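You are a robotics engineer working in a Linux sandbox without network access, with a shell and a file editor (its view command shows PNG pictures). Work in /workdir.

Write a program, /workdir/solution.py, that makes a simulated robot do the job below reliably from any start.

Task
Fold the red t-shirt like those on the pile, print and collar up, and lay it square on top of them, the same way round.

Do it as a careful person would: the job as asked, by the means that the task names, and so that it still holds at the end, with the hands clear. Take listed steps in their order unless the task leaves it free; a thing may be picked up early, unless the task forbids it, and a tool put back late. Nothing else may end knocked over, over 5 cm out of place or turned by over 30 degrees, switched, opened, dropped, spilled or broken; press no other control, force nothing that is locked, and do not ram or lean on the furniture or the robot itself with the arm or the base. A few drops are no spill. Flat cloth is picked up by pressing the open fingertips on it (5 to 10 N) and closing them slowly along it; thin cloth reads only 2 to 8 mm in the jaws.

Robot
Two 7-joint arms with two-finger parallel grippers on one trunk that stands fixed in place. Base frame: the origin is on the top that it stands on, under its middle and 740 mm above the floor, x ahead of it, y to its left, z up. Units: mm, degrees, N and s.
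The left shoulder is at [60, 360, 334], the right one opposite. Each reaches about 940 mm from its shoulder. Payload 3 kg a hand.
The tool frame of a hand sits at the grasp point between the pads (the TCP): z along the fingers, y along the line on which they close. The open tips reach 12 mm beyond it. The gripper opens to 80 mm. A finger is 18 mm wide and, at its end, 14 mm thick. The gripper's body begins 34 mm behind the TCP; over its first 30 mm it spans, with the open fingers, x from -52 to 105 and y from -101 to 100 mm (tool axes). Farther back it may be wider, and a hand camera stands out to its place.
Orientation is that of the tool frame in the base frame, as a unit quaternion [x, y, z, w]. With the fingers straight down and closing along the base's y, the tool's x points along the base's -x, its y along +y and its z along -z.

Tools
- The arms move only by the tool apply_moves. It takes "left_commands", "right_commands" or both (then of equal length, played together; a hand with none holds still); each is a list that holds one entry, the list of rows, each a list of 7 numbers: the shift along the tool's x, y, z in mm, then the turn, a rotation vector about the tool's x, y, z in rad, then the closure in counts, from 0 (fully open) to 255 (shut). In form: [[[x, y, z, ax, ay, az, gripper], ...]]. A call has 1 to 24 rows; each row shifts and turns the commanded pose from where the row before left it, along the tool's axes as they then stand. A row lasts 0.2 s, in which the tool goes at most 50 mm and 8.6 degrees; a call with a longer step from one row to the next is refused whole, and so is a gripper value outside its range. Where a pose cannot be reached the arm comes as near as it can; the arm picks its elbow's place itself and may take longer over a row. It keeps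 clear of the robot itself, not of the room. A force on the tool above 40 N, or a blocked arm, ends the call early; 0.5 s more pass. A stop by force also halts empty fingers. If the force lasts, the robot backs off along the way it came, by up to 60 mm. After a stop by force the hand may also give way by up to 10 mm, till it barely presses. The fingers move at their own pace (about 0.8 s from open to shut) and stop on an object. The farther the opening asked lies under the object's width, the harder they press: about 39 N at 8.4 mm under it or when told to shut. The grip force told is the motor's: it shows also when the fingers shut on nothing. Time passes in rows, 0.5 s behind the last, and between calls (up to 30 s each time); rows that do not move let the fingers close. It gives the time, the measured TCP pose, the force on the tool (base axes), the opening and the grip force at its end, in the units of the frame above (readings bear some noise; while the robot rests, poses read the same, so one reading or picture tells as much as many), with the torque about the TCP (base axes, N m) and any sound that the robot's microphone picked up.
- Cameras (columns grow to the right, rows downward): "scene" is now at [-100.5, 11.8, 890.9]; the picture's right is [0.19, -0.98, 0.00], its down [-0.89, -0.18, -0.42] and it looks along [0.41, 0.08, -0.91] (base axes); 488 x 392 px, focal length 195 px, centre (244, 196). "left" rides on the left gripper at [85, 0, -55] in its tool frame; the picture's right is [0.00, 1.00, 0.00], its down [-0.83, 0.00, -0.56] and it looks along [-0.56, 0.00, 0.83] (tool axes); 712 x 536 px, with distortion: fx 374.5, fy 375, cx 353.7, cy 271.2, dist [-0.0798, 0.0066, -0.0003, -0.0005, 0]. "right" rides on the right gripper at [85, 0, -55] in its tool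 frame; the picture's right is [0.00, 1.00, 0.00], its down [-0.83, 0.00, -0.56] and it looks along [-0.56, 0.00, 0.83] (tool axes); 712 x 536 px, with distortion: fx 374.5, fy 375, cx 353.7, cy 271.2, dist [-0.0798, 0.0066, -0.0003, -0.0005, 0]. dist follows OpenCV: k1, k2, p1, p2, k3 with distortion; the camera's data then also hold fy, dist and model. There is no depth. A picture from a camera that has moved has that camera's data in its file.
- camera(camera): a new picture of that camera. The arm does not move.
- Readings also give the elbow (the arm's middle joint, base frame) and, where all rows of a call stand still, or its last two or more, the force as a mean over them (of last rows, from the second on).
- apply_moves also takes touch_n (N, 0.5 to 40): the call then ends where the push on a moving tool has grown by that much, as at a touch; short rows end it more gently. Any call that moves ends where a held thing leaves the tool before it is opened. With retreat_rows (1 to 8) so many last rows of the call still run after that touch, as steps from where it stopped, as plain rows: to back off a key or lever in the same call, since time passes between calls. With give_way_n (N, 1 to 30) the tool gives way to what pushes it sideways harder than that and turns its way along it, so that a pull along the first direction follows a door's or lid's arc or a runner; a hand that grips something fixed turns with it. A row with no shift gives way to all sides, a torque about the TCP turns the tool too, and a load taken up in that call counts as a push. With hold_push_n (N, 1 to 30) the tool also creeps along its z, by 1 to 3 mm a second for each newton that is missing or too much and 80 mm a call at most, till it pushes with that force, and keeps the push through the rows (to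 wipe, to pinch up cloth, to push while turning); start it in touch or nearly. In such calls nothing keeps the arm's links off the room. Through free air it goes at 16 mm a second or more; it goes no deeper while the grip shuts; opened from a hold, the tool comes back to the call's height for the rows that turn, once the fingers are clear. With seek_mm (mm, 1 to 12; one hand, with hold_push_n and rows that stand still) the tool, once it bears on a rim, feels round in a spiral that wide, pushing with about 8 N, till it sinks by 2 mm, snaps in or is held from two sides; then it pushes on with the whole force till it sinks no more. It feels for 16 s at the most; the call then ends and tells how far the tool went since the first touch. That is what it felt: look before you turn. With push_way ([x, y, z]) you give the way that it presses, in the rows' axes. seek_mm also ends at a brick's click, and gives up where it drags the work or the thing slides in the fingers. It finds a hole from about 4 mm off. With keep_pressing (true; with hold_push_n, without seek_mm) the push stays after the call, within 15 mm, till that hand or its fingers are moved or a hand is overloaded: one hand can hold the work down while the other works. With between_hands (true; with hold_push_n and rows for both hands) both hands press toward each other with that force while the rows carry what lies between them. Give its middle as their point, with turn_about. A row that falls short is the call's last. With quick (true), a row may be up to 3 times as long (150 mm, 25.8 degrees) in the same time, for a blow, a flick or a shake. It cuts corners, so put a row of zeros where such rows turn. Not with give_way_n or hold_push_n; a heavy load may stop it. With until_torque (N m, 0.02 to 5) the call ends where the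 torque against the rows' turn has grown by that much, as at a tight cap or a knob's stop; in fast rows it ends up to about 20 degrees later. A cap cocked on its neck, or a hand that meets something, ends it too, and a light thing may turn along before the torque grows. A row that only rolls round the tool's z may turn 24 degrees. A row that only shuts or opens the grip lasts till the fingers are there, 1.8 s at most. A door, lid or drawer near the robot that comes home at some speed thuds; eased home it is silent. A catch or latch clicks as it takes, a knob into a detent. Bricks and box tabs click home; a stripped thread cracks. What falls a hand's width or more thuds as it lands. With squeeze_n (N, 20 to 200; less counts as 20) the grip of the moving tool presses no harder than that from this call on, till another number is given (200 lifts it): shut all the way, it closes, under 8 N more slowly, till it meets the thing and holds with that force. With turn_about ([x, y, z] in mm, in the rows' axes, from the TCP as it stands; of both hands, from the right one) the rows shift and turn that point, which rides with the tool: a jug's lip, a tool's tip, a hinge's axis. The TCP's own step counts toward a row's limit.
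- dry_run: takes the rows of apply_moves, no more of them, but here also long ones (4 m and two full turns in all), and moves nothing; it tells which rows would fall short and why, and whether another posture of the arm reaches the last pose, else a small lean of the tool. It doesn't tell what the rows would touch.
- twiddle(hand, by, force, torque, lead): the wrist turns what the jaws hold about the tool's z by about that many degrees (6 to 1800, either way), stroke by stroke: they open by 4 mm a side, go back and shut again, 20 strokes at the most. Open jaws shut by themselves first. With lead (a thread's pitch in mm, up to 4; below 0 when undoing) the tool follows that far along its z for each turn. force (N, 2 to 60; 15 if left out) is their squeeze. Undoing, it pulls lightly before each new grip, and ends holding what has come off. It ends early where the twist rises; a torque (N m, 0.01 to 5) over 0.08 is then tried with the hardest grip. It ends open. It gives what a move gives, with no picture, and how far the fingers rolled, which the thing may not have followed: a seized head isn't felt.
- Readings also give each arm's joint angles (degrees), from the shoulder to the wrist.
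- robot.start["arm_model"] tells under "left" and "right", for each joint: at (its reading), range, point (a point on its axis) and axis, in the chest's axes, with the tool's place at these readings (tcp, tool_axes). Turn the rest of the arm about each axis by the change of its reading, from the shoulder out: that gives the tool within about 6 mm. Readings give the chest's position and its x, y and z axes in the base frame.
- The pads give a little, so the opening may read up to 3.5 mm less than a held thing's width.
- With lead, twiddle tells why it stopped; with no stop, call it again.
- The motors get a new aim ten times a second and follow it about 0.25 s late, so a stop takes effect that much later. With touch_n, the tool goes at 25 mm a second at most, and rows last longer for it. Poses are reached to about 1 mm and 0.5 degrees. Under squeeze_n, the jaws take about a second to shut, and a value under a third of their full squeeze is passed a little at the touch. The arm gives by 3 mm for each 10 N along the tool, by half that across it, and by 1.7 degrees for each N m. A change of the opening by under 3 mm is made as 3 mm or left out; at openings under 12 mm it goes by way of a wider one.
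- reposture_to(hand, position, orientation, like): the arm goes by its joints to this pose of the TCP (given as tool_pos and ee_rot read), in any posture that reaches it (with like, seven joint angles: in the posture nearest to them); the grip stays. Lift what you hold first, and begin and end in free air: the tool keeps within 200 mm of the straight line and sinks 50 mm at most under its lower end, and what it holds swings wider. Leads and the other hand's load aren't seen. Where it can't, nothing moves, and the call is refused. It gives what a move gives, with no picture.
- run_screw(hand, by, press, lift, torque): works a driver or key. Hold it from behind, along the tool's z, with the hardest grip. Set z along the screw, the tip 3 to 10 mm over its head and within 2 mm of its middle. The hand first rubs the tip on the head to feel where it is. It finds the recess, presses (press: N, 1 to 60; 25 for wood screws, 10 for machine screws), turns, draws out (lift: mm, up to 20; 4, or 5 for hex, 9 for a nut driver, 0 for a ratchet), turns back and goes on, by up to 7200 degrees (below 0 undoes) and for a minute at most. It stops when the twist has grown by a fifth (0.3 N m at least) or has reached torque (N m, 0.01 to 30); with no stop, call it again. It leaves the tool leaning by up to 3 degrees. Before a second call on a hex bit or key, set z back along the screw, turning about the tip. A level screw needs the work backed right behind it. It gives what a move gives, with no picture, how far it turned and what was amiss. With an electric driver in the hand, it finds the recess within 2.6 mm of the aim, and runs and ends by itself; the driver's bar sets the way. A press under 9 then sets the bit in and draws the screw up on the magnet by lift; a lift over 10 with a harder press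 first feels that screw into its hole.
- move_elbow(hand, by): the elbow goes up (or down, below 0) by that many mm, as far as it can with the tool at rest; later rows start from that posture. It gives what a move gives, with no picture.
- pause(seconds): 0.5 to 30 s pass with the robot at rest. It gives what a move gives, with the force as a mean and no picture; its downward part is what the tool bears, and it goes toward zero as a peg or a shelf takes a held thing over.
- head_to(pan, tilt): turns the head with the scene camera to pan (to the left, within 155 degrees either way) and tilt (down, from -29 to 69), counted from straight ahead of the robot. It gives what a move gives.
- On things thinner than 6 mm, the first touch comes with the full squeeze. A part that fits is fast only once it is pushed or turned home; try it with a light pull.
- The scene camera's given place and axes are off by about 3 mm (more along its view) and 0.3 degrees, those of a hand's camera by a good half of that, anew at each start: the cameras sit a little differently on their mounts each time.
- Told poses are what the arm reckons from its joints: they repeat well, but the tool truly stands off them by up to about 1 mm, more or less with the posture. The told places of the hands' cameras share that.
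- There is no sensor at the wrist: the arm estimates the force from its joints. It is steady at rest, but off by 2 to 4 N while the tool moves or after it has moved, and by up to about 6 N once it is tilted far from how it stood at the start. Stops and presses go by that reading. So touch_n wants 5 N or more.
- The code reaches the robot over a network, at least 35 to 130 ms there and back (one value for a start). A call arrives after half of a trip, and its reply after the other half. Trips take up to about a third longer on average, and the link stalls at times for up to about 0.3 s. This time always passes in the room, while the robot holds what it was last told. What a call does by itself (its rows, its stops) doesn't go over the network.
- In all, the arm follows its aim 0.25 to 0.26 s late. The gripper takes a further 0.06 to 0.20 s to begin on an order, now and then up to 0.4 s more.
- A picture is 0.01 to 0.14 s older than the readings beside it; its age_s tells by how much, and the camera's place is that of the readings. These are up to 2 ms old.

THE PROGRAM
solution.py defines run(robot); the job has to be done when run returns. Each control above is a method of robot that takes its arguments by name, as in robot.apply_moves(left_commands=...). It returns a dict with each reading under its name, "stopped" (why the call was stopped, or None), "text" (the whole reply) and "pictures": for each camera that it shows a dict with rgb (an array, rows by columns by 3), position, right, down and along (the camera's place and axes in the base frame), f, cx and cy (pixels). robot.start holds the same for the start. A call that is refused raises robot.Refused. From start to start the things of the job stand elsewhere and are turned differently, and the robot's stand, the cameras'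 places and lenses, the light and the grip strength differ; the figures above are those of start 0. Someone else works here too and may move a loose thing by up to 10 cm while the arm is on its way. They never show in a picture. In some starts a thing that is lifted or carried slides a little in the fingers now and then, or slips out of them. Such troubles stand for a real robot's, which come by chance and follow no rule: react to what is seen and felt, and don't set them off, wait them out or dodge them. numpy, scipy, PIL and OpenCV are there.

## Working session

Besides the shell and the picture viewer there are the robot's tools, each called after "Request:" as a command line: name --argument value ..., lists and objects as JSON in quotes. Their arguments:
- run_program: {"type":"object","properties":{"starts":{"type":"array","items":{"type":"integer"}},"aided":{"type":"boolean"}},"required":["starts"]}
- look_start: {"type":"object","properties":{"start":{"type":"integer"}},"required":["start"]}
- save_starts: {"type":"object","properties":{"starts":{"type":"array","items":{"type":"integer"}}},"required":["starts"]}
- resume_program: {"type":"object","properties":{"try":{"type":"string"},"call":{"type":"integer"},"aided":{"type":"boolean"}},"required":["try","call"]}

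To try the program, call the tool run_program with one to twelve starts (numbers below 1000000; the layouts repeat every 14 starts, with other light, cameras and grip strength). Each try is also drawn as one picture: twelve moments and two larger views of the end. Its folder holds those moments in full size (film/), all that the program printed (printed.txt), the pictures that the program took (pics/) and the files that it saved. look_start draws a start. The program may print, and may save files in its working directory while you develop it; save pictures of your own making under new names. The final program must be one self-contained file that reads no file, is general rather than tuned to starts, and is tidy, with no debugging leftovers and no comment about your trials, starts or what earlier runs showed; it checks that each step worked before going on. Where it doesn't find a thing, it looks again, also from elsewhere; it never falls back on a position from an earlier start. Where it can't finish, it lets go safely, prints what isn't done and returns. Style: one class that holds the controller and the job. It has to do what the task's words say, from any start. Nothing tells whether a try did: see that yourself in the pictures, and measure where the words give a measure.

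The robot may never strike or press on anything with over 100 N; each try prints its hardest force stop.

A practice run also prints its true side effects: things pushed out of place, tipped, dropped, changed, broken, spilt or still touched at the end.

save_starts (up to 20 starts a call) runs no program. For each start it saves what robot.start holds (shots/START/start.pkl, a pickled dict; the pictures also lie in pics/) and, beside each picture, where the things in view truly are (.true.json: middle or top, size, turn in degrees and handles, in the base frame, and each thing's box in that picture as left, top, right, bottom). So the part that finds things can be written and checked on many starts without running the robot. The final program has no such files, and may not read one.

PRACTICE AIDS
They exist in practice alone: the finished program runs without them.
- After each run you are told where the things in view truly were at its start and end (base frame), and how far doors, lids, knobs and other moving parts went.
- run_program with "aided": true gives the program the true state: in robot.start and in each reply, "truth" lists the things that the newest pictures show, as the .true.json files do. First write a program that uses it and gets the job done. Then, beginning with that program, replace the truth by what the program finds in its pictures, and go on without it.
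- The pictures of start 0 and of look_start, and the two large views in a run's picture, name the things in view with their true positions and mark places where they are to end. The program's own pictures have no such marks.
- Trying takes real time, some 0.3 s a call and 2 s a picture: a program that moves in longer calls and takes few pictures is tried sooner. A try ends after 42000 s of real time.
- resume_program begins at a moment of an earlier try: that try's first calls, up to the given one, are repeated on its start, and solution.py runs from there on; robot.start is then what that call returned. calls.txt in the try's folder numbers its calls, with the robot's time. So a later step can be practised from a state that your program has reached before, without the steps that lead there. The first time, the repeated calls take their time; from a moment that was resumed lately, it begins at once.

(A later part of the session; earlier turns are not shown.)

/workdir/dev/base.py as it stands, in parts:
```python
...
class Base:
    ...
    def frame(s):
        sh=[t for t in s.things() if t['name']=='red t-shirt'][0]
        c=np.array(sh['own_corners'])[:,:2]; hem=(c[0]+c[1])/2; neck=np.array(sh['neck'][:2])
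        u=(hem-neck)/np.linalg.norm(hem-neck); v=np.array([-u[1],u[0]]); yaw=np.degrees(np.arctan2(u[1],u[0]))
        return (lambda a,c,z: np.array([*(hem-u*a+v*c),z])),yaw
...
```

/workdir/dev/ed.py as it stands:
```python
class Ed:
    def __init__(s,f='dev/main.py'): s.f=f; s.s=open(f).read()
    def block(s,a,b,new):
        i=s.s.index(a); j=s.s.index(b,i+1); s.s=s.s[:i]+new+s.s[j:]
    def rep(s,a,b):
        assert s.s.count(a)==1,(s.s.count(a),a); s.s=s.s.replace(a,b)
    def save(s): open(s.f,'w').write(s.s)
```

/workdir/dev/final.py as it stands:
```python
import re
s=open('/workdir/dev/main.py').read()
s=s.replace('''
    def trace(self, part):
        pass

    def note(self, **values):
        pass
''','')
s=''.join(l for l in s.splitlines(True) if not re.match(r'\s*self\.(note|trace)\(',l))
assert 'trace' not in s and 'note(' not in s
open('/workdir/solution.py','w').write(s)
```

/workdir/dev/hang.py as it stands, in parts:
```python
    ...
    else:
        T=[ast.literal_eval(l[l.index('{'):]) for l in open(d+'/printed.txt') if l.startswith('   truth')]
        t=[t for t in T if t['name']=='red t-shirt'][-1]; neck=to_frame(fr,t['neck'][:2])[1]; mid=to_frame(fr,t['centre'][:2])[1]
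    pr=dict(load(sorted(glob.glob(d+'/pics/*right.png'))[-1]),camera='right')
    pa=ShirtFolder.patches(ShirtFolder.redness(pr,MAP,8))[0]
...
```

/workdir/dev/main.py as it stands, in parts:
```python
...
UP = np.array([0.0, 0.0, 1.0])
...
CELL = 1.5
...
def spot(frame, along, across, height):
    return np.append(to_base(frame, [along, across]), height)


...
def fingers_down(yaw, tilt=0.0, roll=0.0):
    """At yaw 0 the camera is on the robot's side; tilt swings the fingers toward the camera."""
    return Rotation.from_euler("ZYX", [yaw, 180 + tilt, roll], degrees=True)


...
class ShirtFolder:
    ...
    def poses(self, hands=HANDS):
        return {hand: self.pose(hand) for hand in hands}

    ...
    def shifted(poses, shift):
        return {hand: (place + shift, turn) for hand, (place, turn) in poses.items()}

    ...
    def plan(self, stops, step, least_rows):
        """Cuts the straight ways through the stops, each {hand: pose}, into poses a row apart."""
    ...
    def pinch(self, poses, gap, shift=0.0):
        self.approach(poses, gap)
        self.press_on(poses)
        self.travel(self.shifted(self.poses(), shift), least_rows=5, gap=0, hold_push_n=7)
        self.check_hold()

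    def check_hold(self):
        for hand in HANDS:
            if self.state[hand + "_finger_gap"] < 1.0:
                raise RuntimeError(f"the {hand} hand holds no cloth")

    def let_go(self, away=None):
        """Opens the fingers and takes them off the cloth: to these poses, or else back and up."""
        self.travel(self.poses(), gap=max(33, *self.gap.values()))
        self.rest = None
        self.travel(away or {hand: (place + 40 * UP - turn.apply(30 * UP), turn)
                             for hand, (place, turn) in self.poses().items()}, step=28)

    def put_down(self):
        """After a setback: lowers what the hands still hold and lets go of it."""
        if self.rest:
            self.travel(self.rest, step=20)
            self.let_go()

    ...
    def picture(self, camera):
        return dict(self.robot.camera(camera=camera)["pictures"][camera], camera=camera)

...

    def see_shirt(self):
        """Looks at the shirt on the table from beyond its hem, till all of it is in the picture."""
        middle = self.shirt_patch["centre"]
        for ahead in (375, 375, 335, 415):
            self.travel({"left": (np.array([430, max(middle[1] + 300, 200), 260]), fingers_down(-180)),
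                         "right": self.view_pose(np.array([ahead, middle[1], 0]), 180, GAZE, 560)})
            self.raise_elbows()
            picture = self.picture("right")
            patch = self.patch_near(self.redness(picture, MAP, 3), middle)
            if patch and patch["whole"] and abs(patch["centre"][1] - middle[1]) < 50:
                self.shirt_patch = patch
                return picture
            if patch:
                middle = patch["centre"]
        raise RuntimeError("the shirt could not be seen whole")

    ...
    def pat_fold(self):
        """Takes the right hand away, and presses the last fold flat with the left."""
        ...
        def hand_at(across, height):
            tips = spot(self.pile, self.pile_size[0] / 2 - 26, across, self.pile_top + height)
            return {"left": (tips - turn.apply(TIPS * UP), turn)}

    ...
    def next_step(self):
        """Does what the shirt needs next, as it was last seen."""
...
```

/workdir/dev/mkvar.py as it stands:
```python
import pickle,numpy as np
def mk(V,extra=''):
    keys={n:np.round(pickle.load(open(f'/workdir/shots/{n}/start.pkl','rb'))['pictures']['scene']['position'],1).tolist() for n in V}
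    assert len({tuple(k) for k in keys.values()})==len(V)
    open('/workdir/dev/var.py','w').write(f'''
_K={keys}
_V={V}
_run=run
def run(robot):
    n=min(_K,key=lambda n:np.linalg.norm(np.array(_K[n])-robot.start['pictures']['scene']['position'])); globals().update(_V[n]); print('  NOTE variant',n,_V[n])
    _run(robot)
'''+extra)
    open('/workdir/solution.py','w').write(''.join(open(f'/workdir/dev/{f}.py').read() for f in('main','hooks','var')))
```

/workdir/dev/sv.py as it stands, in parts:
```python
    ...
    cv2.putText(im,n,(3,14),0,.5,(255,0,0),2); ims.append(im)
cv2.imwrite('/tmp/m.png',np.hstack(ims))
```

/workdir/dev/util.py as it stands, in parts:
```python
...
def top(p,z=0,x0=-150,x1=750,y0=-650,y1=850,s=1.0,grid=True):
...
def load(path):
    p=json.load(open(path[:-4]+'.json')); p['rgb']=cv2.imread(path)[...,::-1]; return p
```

View /tmp/h.png

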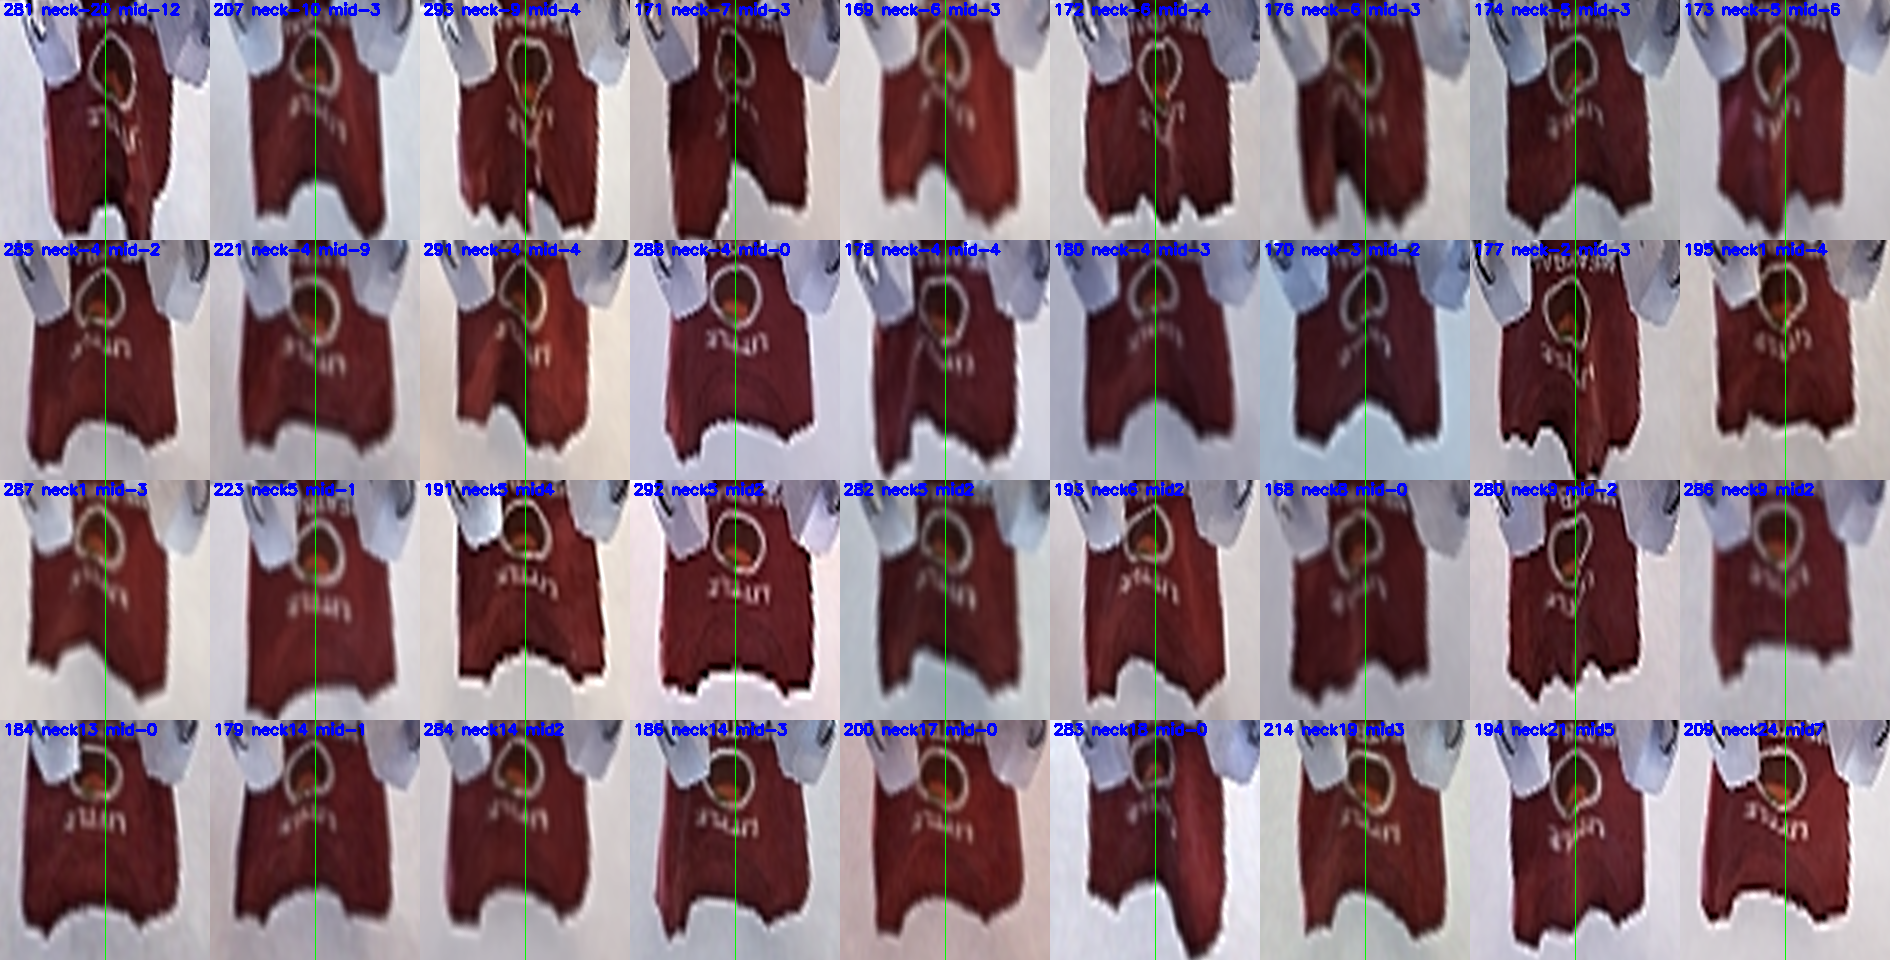

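```bash
cd /workdir; python3 - <<'E'
import sys; sys.path.insert(0,'dev')
from ed import Ed
e=Ed()
e.block('''        self.rest = None
        self.travel(away or''','''    def put_down''','''        self.rest = away or {hand: (place + 40 * UP - turn.apply(30 * UP), turn)
                             for hand, (place, turn) in self.poses().items()}
        self.travel(self.rest, step=28)
        self.rest = None

''')
e.rep('''            self.travel(self.rest, step=20)
            self.let_go()

''','''            self.travel(self.rest, step=20)
            self.let_go()

    def attempt(self, step):
        try:
            step()
        except RuntimeError as setback:
            print(f"Setback: {setback}.")
            self.put_down()

''')
e.rep('''            try:
                self.next_step()
            except RuntimeError as setback:
                print(f"Setback: {setback}.")
                self.put_down()
            if self.steps_done == 3:
                self.pat_fold()
''','''            self.attempt(self.next_step)
            if self.steps_done == 3:
                self.attempt(self.pat_fold)
''')
e.rep('''            self.travel(hand_at(across, 70), hand_at(across, 45))
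''','''            self.rest = hand_at(across, 70)
            self.travel(self.rest, hand_at(across, 45))
''')
e.rep('''            self.travel(hand_at(across, 70), step=25)
''','''            self.travel(self.rest, step=25)
        self.rest = None
''')
e.rep('''        edges = [np.polyfit(along[edge], across[edge], 1) for edge in (body & (across > 0), body & (across < 0))]
''','''        edges = [np.polyfit(along[edge], across[edge], 1)
                 for edge in (body & (across > 0), body & (across < 0))]
''')
e.rep('''            return {hand: (spot(frame, part * self.outline[:, 0].min(), 0, height), fingers_down(frame[2] + 180))
''','''            return {hand: (spot(frame, part * self.outline[:, 0].min(), 0, height),
                           fingers_down(frame[2] + 180))
''')
e.save()
E
python3 dev/final.py; python3 dev/mock.py | tail -2
cat > dev/fault.py <<'E'

_travel=ShirtFolder.travel
_count={}
def travel(s,*stops,**o):
    who=_sys._getframe(1).f_code.co_name
    _count[who]=_count.get(who,0)+1
    if (who,_count[who])==FAULT[:2]:
        way=s.plan(stops,o.get('step',45),o.get('least_rows',1))
        if FAULT[2]<1: _travel(s,*way[:max(1,int(len(way)*FAULT[2]))],step=50)
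        else: _travel(s,*stops,**o)
        if FAULT[3]:
            h=FAULT[3]; _travel(s,s.poses([h]),gap=40); _travel(s,s.shifted(s.poses([h]),15*UP),least_rows=3); _travel(s,s.poses([h]),gap=0)
        s.picture('scene')
        raise RuntimeError('injected')
    _travel(s,*stops,**o)
ShirtFolder.travel=travel
E
```

```text
Done: the folded shirt lies 8 mm and 2 degrees off the pile, with 14 mm overhang.
```

```bash
cd /workdir; ls shots | tr '\n' ' '; python3 - <<'E'
import sys; sys.path.insert(0,'dev')
from mkvar import mk
F={168:('pinch',1,1,None),169:('fold_side',1,.4,'right'),170:('fold_side',1,.4,'left'),171:('fold_side',1,1,'left'),172:('fold_side',3,.4,'left'),173:('fold_side',3,1,'right'),
174:('pinch',3,1,None),176:('lift_by_middle',2,.3,'right'),177:('lift_by_middle',2,1,'left'),178:('lay_on_pile',1,.7,'right'),179:('pat_fold',5,1,None),180:('fold_side',2,.5,'right')}
mk({n:{'FAULT':f} for n,f in F.items()},open('dev/fault.py').read())
E
python3 dev/mock.py | grep -E "variant|Setback|Done|Not done|Error"
```

```text
0 1 10 11 12 13 184 186 191 193 194 195 2 200 207 209 214 221 223 3 4 5 6 7 8 9 Done: the folded shirt lies 8 mm and 2 degrees off the pile, with 14 mm overhang.Traceback (most recent call last):
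  File "<stdin>", line 5, in <module>
  File "/workdir/dev/mkvar.py", line 3, in mk
    keys={n:np.round(pickle.load(open(f'/workdir/shots/{n}/start.pkl','rb'))['pictures']['scene']['position'],1).tolist() for n in V}
                                 ~~~~^^^^^^^^^^^^^^^^^^^^^^^^^^^^^^^^^^^^^^
FileNotFoundError: [Errno 2] No such file or directory: '/workdir/shots/168/start.pkl'
```

```bash
cd /workdir; python3 - <<'E'
import sys; sys.path.insert(0,'dev')
from mkvar import mk
F={0:('pinch',1,1,None),1:('fold_side',1,.4,'right'),2:('fold_side',1,.4,'left'),3:('fold_side',1,1,'left'),4:('fold_side',3,.4,'left'),5:('fold_side',3,1,'right'),
6:('pinch',3,1,None),8:('lift_by_middle',2,.3,'right'),9:('lift_by_middle',2,1,'left'),10:('lay_on_pile',1,.7,'right'),11:('pat_fold',6,1,None),12:('fold_side',2,.5,'right')}
mk({n:{'FAULT':f} for n,f in F.items()},open('dev/fault.py').read())
E
python3 dev/mock.py | grep -E "variant|Setback|Done|Not done|Error"
```

```text
  NOTE variant 3 {'FAULT': ('fold_side', 1, 1, 'left')}
Setback: injected.
Done: the folded shirt lies 8 mm and 2 degrees off the pile, with 14 mm overhang.
```

Request:
run_program --starts '[0,1,2,3,4,5,6,8,9,10,11,12]' --aided true

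```text
start 0: the program ran to its end; ended at 186 s after 107 calls; force stops 0; side effects: none; picture: runs/036_start0/film.png
truly, at the start (base frame, mm): red t-shirt middle [326.0, 57.0, 2.0], its own corners (two of the hem, then the upper outer ends) [[576.0, -80.0, 2.0], [536.0, 250.0, 2.0], [182.0, 294.0, 3.0], [242.0, -207.0, 3.0]], the middle of its top edge [125.0, 33.0, 2.0], 100% lying open; folded red t-shirt middle [288.0, 529.0, 52.0], turned 76.0 degrees; folded red t-shirt middle [288.0, 542.0, 31.0], turned 77.0 degrees; folded red t-shirt middle [281.0, 536.0, 10.0], turned 74.0 degrees
truly, at the end (base frame, mm): red t-shirt middle [297.0, 521.0, 75.0], its own corners (two of the hem, then the upper outer ends) [[204.0, 523.0, 77.0], [222.0, 573.0, 72.0], [226.0, 489.0, 87.0], [252.0, 538.0, 68.0]], the middle of its top edge [192.0, 537.0, 67.0], 28% lying open; folded red t-shirt middle [289.0, 529.0, 52.0], turned 76.0 degrees; folded red t-shirt middle [288.0, 542.0, 31.0], turned 77.0 degrees; folded red t-shirt middle [281.0, 536.0, 10.0], turned 74.0 degrees

start 1: the program ran to its end; ended at 69 s after 47 calls; force stops 0; side effects: none; picture: runs/036_start1/film.png
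truly, at the start (base frame, mm): red t-shirt middle [312.0, -3.0, 2.0], its own corners (two of the hem, then the upper outer ends) [[565.0, -135.0, 2.0], [518.0, 195.0, 2.0], [163.0, 231.0, 2.0], [234.0, -269.0, 3.0]], the middle of its top edge [111.0, -31.0, 2.0], 100% lying open; folded red t-shirt middle [304.0, 461.0, 52.0], turned 77.0 degrees; folded red t-shirt middle [303.0, 475.0, 31.0], turned 78.0 degrees; folded red t-shirt middle [297.0, 468.0, 10.0], turned 76.0 degrees
truly, at the end (base frame, mm): red t-shirt middle [324.0, 15.0, 6.0], its own corners (two of the hem, then the upper outer ends) [[556.0, -64.0, 2.0], [550.0, 159.0, 2.0], [200.0, 233.0, 2.0], [227.0, -155.0, 1.0]], the middle of its top edge [124.0, -23.0, 2.0], 77% lying open; folded red t-shirt middle [304.0, 461.0, 52.0], turned 77.0 degrees; folded red t-shirt middle [303.0, 475.0, 31.0], turned 78.0 degrees; folded red t-shirt middle [297.0, 468.0, 10.0], turned 76.0 degrees

start 2: the program ran to its end; ended at 68 s after 47 calls; force stops 0; side effects: none; picture: runs/036_start2/film.png
truly, at the start (base frame, mm): red t-shirt middle [282.0, -34.0, 2.0], its own corners (two of the hem, then the upper outer ends) [[530.0, -174.0, 2.0], [494.0, 157.0, 2.0], [141.0, 205.0, 3.0], [197.0, -296.0, 2.0]], the middle of its top edge [80.0, -56.0, 2.0], 100% lying open; folded red t-shirt middle [403.0, 420.0, 52.0], turned 114.0 degrees; folded red t-shirt middle [397.0, 430.0, 31.0], turned 115.0 degrees; folded red t-shirt middle [394.0, 420.0, 10.0], turned 113.0 degrees
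truly, at the end (base frame, mm): red t-shirt middle [344.0, 15.0, 6.0], its own corners (two of the hem, then the upper outer ends) [[568.0, -89.0, 2.0], [578.0, 141.0, 2.0], [232.0, 237.0, 2.0], [217.0, -152.0, 1.0]], the middle of its top edge [144.0, -15.0, 2.0], 77% lying open; folded red t-shirt middle [403.0, 420.0, 52.0], turned 114.0 degrees; folded red t-shirt middle [397.0, 430.0, 31.0], turned 115.0 degrees; folded red t-shirt middle [394.0, 420.0, 10.0], turned 113.0 degrees

start 3: the program ran to its end; ended at 72 s after 51 calls; force stops 0; side effects: none; picture: runs/036_start3/film.png
truly, at the start (base frame, mm): red t-shirt middle [312.0, -2.0, 2.0], its own corners (two of the hem, then the upper outer ends) [[548.0, -162.0, 2.0], [538.0, 171.0, 2.0], [190.0, 247.0, 3.0], [205.0, -258.0, 3.0]], the middle of its top edge [109.0, -8.0, 2.0], 100% lying open; folded red t-shirt middle [315.0, 447.0, 52.0], turned 98.0 degrees
truly, at the end (base frame, mm): red t-shirt middle [384.0, 33.0, 10.0], its own corners (two of the hem, then the upper outer ends) [[577.0, -62.0, 2.0], [604.0, 132.0, -7.0], [248.0, 222.0, 3.0], [296.0, -2.0, 1.0]], the middle of its top edge [206.0, -1.0, 9.0], 58% lying open; folded red t-shirt middle [315.0, 447.0, 52.0], turned 98.0 degrees; folded red t-shirt middle [309.0, 448.0, 31.0], turned 99.0 degrees; folded red t-shirt middle [304.0, 441.0, 10.0], turned 97.0 degrees

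start 4: the program ran to its end; ended at 90 s after 60 calls; force stops 0; side effects: none; picture: runs/036_start4/film.png
truly, at the start (base frame, mm): red t-shirt middle [279.0, 17.0, 2.0], its own corners (two of the hem, then the upper outer ends) [[547.0, -81.0, 2.0], [458.0, 240.0, 2.0], [101.0, 230.0, 3.0], [236.0, -256.0, 3.0]], the middle of its top edge [84.0, -37.0, 2.0], 100% lying open; folded red t-shirt middle [292.0, 472.0, 52.0], turned 122.0 degrees; folded red t-shirt middle [287.0, 480.0, 31.0], turned 123.0 degrees; folded red t-shirt middle [285.0, 472.0, 10.0], turned 120.0 degrees
truly, at the end (base frame, mm): red t-shirt middle [340.0, -90.0, 8.0], its own corners (two of the hem, then the upper outer ends) [[570.0, -119.0, 2.0], [558.0, -36.0, 2.0], [220.0, 52.0, 2.0], [222.0, -43.0, 1.0]], the middle of its top edge [141.0, -95.0, 2.0], 53% lying open; folded red t-shirt middle [292.0, 472.0, 52.0], turned 122.0 degrees; folded red t-shirt middle [287.0, 480.0, 31.0], turned 123.0 degrees; folded red t-shirt middle [285.0, 472.0, 10.0], turned 120.0 degrees

start 5: the program ran to its end; ended at 97 s after 64 calls; force stops 0; side effects: none; picture: runs/036_start5/film.png
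truly, at the start (base frame, mm): red t-shirt middle [286.0, 2.0, 2.0], its own corners (two of the hem, then the upper outer ends) [[533.0, -141.0, 2.0], [500.0, 191.0, 2.0], [147.0, 242.0, 3.0], [196.0, -260.0, 3.0]], the middle of its top edge [84.0, -17.0, 2.0], 100% lying open; folded red t-shirt middle [324.0, 521.0, 52.0], turned 82.0 degrees; folded red t-shirt middle [322.0, 533.0, 31.0], turned 83.0 degrees; folded red t-shirt middle [316.0, 530.0, 10.0], turned 81.0 degrees
truly, at the end (base frame, mm): red t-shirt middle [288.0, -124.0, 14.0], its own corners (two of the hem, then the upper outer ends) [[514.0, -129.0, 2.0], [491.0, -165.0, 22.0], [152.0, -130.0, 8.0], [211.0, -15.0, 1.0]], the middle of its top edge [111.0, -70.0, 2.0], 34% lying open; folded red t-shirt middle [324.0, 521.0, 52.0], turned 82.0 degrees; folded red t-shirt middle [322.0, 533.0, 31.0], turned 83.0 degrees; folded red t-shirt middle [316.0, 530.0, 10.0], turned 81.0 degrees

start 6: the program ran to its end; ended at 133 s after 75 calls; force stops 0; side effects: none; picture: runs/036_start6/film.png
truly, at the start (base frame, mm): red t-shirt middle [314.0, 23.0, 2.0], its own corners (two of the hem, then the upper outer ends) [[549.0, -139.0, 2.0], [542.0, 194.0, 2.0], [194.0, 273.0, 3.0], [205.0, -232.0, 3.0]], the middle of its top edge [111.0, 19.0, 2.0], 100% lying open; folded red t-shirt middle [371.0, 461.0, 52.0], turned 87.0 degrees; folded red t-shirt middle [367.0, 469.0, 31.0], turned 88.0 degrees; folded red t-shirt middle [362.0, 465.0, 10.0], turned 86.0 degrees
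truly, at the end (base frame, mm): red t-shirt middle [335.0, -87.0, 8.0], its own corners (two of the hem, then the upper outer ends) [[539.0, -103.0, 2.0], [538.0, -70.0, 2.0], [236.0, -136.0, 5.0], [243.0, -18.0, 1.0]], the middle of its top edge [153.0, -85.0, 2.0], 44% lying open; folded red t-shirt middle [371.0, 461.0, 52.0], turned 87.0 degrees; folded red t-shirt middle [367.0, 469.0, 31.0], turned 88.0 degrees; folded red t-shirt middle [362.0, 465.0, 10.0], turned 86.0 degrees

start 8: the program ran to its end; ended at 139 s after 79 calls; force stops 0; side effects: none; picture: runs/036_start8/film.png
truly, at the start (base frame, mm): red t-shirt middle [289.0, -25.0, 2.0], its own corners (two of the hem, then the upper outer ends) [[523.0, -188.0, 2.0], [518.0, 145.0, 2.0], [170.0, 225.0, 3.0], [178.0, -279.0, 3.0]], the middle of its top edge [86.0, -28.0, 2.0], 100% lying open; folded red t-shirt middle [337.0, 457.0, 52.0], turned 82.0 degrees; folded red t-shirt middle [335.0, 469.0, 31.0], turned 83.0 degrees; folded red t-shirt middle [329.0, 466.0, 10.0], turned 80.0 degrees
truly, at the end (base frame, mm): red t-shirt middle [342.0, -86.0, 9.0], its own corners (two of the hem, then the upper outer ends) [[521.0, -110.0, 2.0], [523.0, -59.0, 2.0], [262.0, -113.0, 5.0], [261.0, -20.0, 2.0]], the middle of its top edge [175.0, -79.0, 2.0], 41% lying open; folded red t-shirt middle [337.0, 457.0, 52.0], turned 82.0 degrees; folded red t-shirt middle [335.0, 469.0, 31.0], turned 83.0 degrees; folded red t-shirt middle [329.0, 466.0, 10.0], turned 80.0 degrees

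start 9: the program ran to its end; ended at 129 s after 76 calls; force stops 0; side effects: none; picture: runs/036_start9/film.png
truly, at the start (base frame, mm): red t-shirt middle [276.0, -40.0, 2.0], its own corners (two of the hem, then the upper outer ends) [[548.0, -128.0, 2.0], [446.0, 189.0, 2.0], [92.0, 166.0, 2.0], [244.0, -315.0, 3.0]], the middle of its top edge [83.0, -102.0, 2.0], 100% lying open; folded red t-shirt middle [364.0, 357.0, 52.0], turned 99.0 degrees; folded red t-shirt middle [358.0, 358.0, 31.0], turned 100.0 degrees; folded red t-shirt middle [353.0, 351.0, 10.0], turned 97.0 degrees
truly, at the end (base frame, mm): red t-shirt middle [363.0, -96.0, 24.0], its own corners (two of the hem, then the upper outer ends) [[371.0, -143.0, 3.0], [425.0, -76.0, 1.0], [390.0, -116.0, 1.0], [408.0, -73.0, 14.0]], the middle of its top edge [384.0, -95.0, 3.0], 18% lying open; folded red t-shirt middle [364.0, 357.0, 52.0], turned 99.0 degrees; folded red t-shirt middle [358.0, 358.0, 31.0], turned 100.0 degrees; folded red t-shirt middle [353.0, 351.0, 10.0], turned 97.0 degrees

start 10: the program ran to its end; ended at 154 s after 86 calls; force stops 0; side effects: none; picture: runs/036_start10/film.png
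truly, at the start (base frame, mm): red t-shirt middle [288.0, -27.0, 2.0], its own corners (two of the hem, then the upper outer ends) [[558.0, -118.0, 2.0], [461.0, 200.0, 2.0], [105.0, 181.0, 3.0], [253.0, -302.0, 3.0]], the middle of its top edge [94.0, -86.0, 2.0], 100% lying open; folded red t-shirt middle [327.0, 459.0, 52.0], turned 61.0 degrees; folded red t-shirt middle [329.0, 463.0, 31.0], turned 62.0 degrees; folded red t-shirt middle [322.0, 460.0, 10.0], turned 59.0 degrees
truly, at the end (base frame, mm): red t-shirt middle [347.0, 41.0, 20.0], its own corners (two of the hem, then the upper outer ends) [[390.0, 175.0, 3.0], [369.0, 124.0, 29.0], [326.0, 70.0, 15.0], [318.0, 128.0, 2.0]], the middle of its top edge [327.0, 134.0, 20.0], 22% lying open; folded red t-shirt middle [327.0, 459.0, 52.0], turned 61.0 degrees; folded red t-shirt middle [329.0, 463.0, 31.0], turned 62.0 degrees; folded red t-shirt middle [322.0, 460.0, 10.0], turned 59.0 degrees

start 11: the program ran to its end; ended at 134 s after 78 calls; force stops 0; side effects: none; picture: runs/036_start11/film.png
truly, at the start (base frame, mm): red t-shirt middle [322.0, -65.0, 2.0], its own corners (two of the hem, then the upper outer ends) [[576.0, -194.0, 2.0], [525.0, 135.0, 2.0], [170.0, 167.0, 3.0], [248.0, -332.0, 3.0]], the middle of its top edge [122.0, -96.0, 2.0], 100% lying open; folded red t-shirt middle [438.0, 259.0, 52.0], turned 87.0 degrees; folded red t-shirt middle [435.0, 268.0, 31.0], turned 88.0 degrees; folded red t-shirt middle [430.0, 264.0, 10.0], turned 86.0 degrees
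truly, at the end (base frame, mm): red t-shirt middle [448.0, 261.0, 78.0], its own corners (two of the hem, then the upper outer ends) [[354.0, 246.0, 71.0], [400.0, 292.0, 84.0], [408.0, 211.0, 79.0], [410.0, 273.0, 80.0]], the middle of its top edge [335.0, 266.0, 64.0], 27% lying open; folded red t-shirt middle [438.0, 259.0, 52.0], turned 87.0 degrees; folded red t-shirt middle [435.0, 268.0, 31.0], turned 88.0 degrees; folded red t-shirt middle [430.0, 264.0, 10.0], turned 86.0 degrees

start 12: the program ran to its end; ended at 150 s after 84 calls; force stops 0; side effects: none; picture: runs/036_start12/film.png
truly, at the start (base frame, mm): red t-shirt middle [280.0, -14.0, 2.0], its own corners (two of the hem, then the upper outer ends) [[549.0, -108.0, 2.0], [455.0, 212.0, 2.0], [98.0, 196.0, 2.0], [242.0, -288.0, 3.0]], the middle of its top edge [86.0, -71.0, 2.0], 100% lying open; folded red t-shirt middle [367.0, 382.0, 52.0], turned 123.0 degrees; folded red t-shirt middle [361.0, 390.0, 31.0], turned 124.0 degrees; folded red t-shirt middle [360.0, 382.0, 10.0], turned 121.0 degrees
truly, at the end (base frame, mm): red t-shirt middle [371.0, 388.0, 77.0], its own corners (two of the hem, then the upper outer ends) [[320.0, 308.0, 67.0], [283.0, 355.0, 66.0], [348.0, 322.0, 88.0], [325.0, 363.0, 74.0]], the middle of its top edge [272.0, 338.0, 64.0], 28% lying open; folded red t-shirt middle [367.0, 382.0, 52.0], turned 123.0 degrees; folded red t-shirt middle [361.0, 390.0, 31.0], turned 124.0 degrees; folded red t-shirt middle [360.0, 382.0, 10.0], turned 121.0 degrees
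```

```bash
cd /workdir; python3 dev/final.py; for n in 0 1 2 3 4 5 6 8 9 10 11 12; do echo "$n: $(sed -n '/^Setback/,$p' runs/036_start$n/printed.txt | grep -E 'misfits|Done|Not done|score' | sed 's/design=.*//; s/NOTE//; s/Not done.*Reason/ND/' | tr -s ' ' | tr '\n' ' ' | cut -c1-300)"; done; python3 - <<'E'
import sys,glob; sys.path.insert(0,'dev')
from util import *
ims=[]
for n in (0,1,2,3,4,5,6,8,9,10,11,12):
    d=f'runs/036_start{n}'
    t=open(d+'/printed.txt').read(); k=t[:t.index('Setback')].count('see_shirt')
    fs=sorted(glob.glob(d+'/pics/*right.png'))
    k={0:4,12:3}.get(n,-1)
    im=top(load(fs[k]),4,50,650,-360,300,1.45,False); cv2.putText(im,str(n),(5,20),0,.7,(255,0,0),2); ims.append(im)
cv2.imwrite('/tmp/m.png',np.vstack([np.hstack(ims[i:i+4]) for i in (0,4,8)]))
E
```

```text
0:  score=0.94   misfits=[ 39.2 113.4 154.9]  score=0.91   misfits=[ 26.5 127.6 150. ]  score=0.73   misfits=[142.1 15.4 155.4]  score=0.83   misfits=[165.4 165.4 11.1]  score=0.76   score=0.75  Done: the folded shirt lies 2 mm and 6 degrees off the pile, with 19 mm overhang. 
1:  score=0.85   misfits=[110. 41. 154.5]  score=0.86   misfits=[109.9 41.1 155.1] ND: the shirt lies crumpled. 
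2:  score=0.54   misfits=[106.6 42.2 155.7]  score=0.55   misfits=[106.3 42.5 155.9] ND: the shirt lies crumpled. 
3:  score=0.28   score=0.28  ND: the shirt lies crumpled. 
4:  score=0.58   misfits=[154.1 101.7 47.2]  score=0.6   misfits=[154.1 102.3 46.6] ND: the shirt lies crumpled. 
5:  score=0.3   score=0.3  ND: the shirt lies crumpled. 
6:  score=0.75   misfits=[166.9 162.2 41.2]  score=0.75   misfits=[166.6 161.8 41.2] ND: the shirt lies crumpled. 
8:  score=0.48   misfits=[165.8 164.9 81.6]  score=0.48   misfits=[165.8 165. 81.5] ND: the shirt lies crumpled. 
9:  score=0.28   score=0.28  ND: the shirt lies crumpled. 
10:  score=0.25   score=0.25  ND: the shirt lies crumpled. 
11:  score=0.83  Done: the folded shirt lies 12 mm and 2 degrees off the pile, with 8 mm overhang. 
12:  score=0.81   misfits=[149.9 6.7 154.2]  score=0.8   misfits=[165.2 163.2 11.7]  score=0.74   score=0.8  Done: the folded shirt lies 18 mm and 4 degrees off the pile, with 14 mm overhang. 
```

View /tmp/m.png

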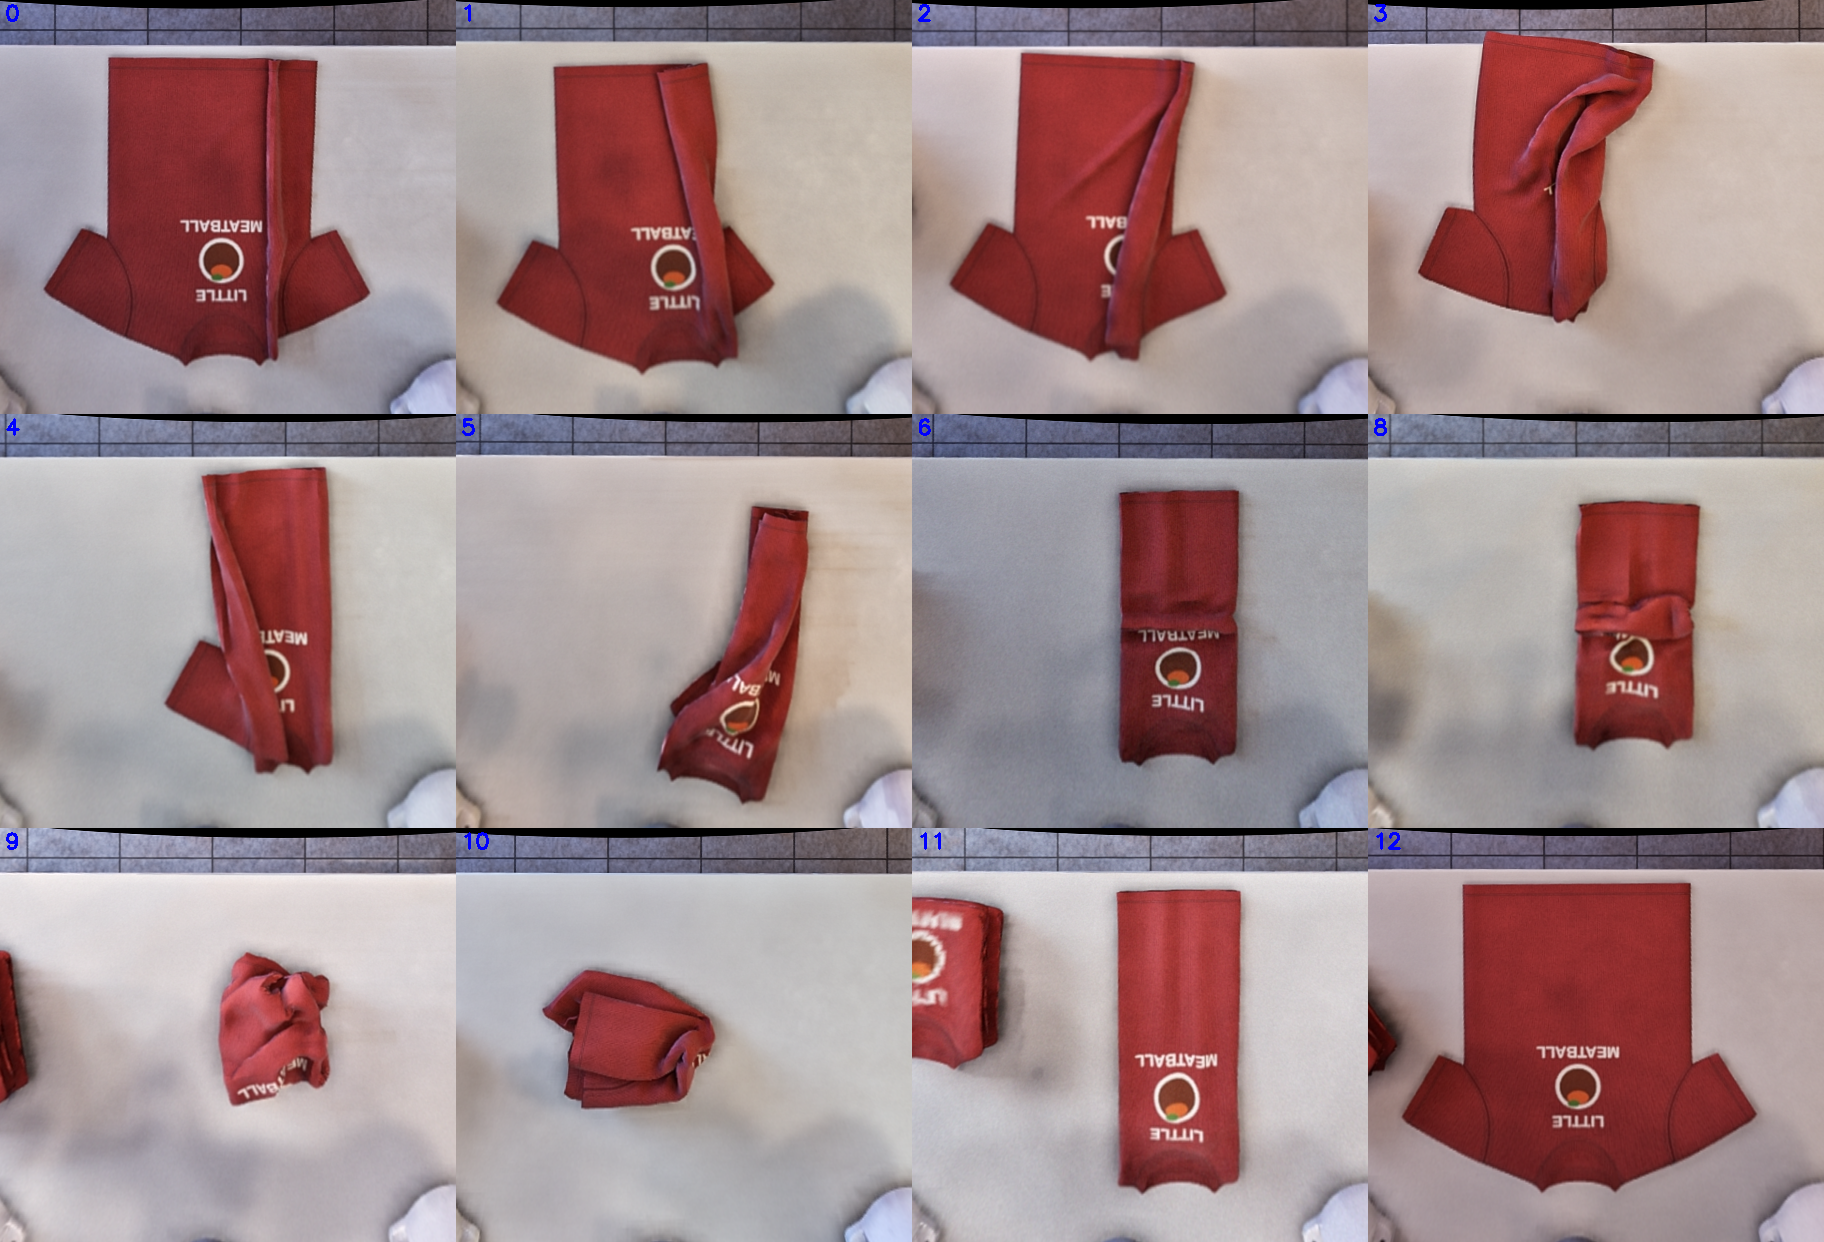

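```bash
cd /workdir; python3 - <<'E'
import sys; sys.path.insert(0,'dev')
from ed import Ed
e=Ed()
e.rep('''        self.travel(self.shifted(self.poses(), shift), least_rows=5, gap=0, hold_push_n=7)
        self.check_hold()
''','''        pressed = self.poses()
        try:
            self.travel(self.shifted(pressed, shift), least_rows=5, gap=0, hold_push_n=7)
            self.check_hold()
        except RuntimeError:
            # Opened while they still press, the fingers spread the cloth flat again.
            self.travel(pressed, least_rows=5, gap=gap + 10, hold_push_n=7)
            raise
''')
e.save()
E
cat >> dev/fault.py <<'E'
def _falsify(frame,patch,d,turn):
    patch['mask']=np.roll(patch['mask'],np.round(np.array(d)/CELL).astype(int),(0,1)); patch['centre']=patch['centre']+d
    return frame+[*d,turn]
_mp=ShirtFolder.measure_pile
def measure_pile(s):
    _mp(s); _count['pile']=_count.get('pile',0)+1
    if FAULT[:2]==('pile',_count['pile']): s.pile=_falsify(s.pile,s.pile_patch,*FAULT[2:])
ShirtFolder.measure_pile=measure_pile
_ls=ShirtFolder.locate_shirt
def locate_shirt(s):
    _ls(s); _count['shirt']=_count.get('shirt',0)+1
    if FAULT[:2]==('shirt',_count['shirt']): s.shirt=_falsify(s.shirt,s.shirt_patch,*FAULT[2:])
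ShirtFolder.locate_shirt=locate_shirt
E
python3 - <<'E'
import sys; sys.path.insert(0,'/workdir/dev')
from mkvar import mk
F={0:('pinch',1,1,None),1:('pinch',2,1,None),6:('pinch',3,1,None),7:('pinch',3,.6,None),
2:('pile',2,(-50,60),10),3:('pile',2,(35,-20),-5),5:('pile',2,(0,-80),0),8:('shirt',1,(20,-50),0),9:('shirt',4,(30,30),0)}
mk({n:{'FAULT':f} for n,f in F.items()},open('dev/fault.py').read())
E
python3 dev/mock.py | grep -E "variant|Setback|Done|Not done|Error"
```

```text
  NOTE variant 3 {'FAULT': ('pile', 2, (35, -20), -5)}
Not done: lay it square on the pile. Reason: the shirt lies 35 mm and 4 degrees off the pile, with 39 mm overhang.
```

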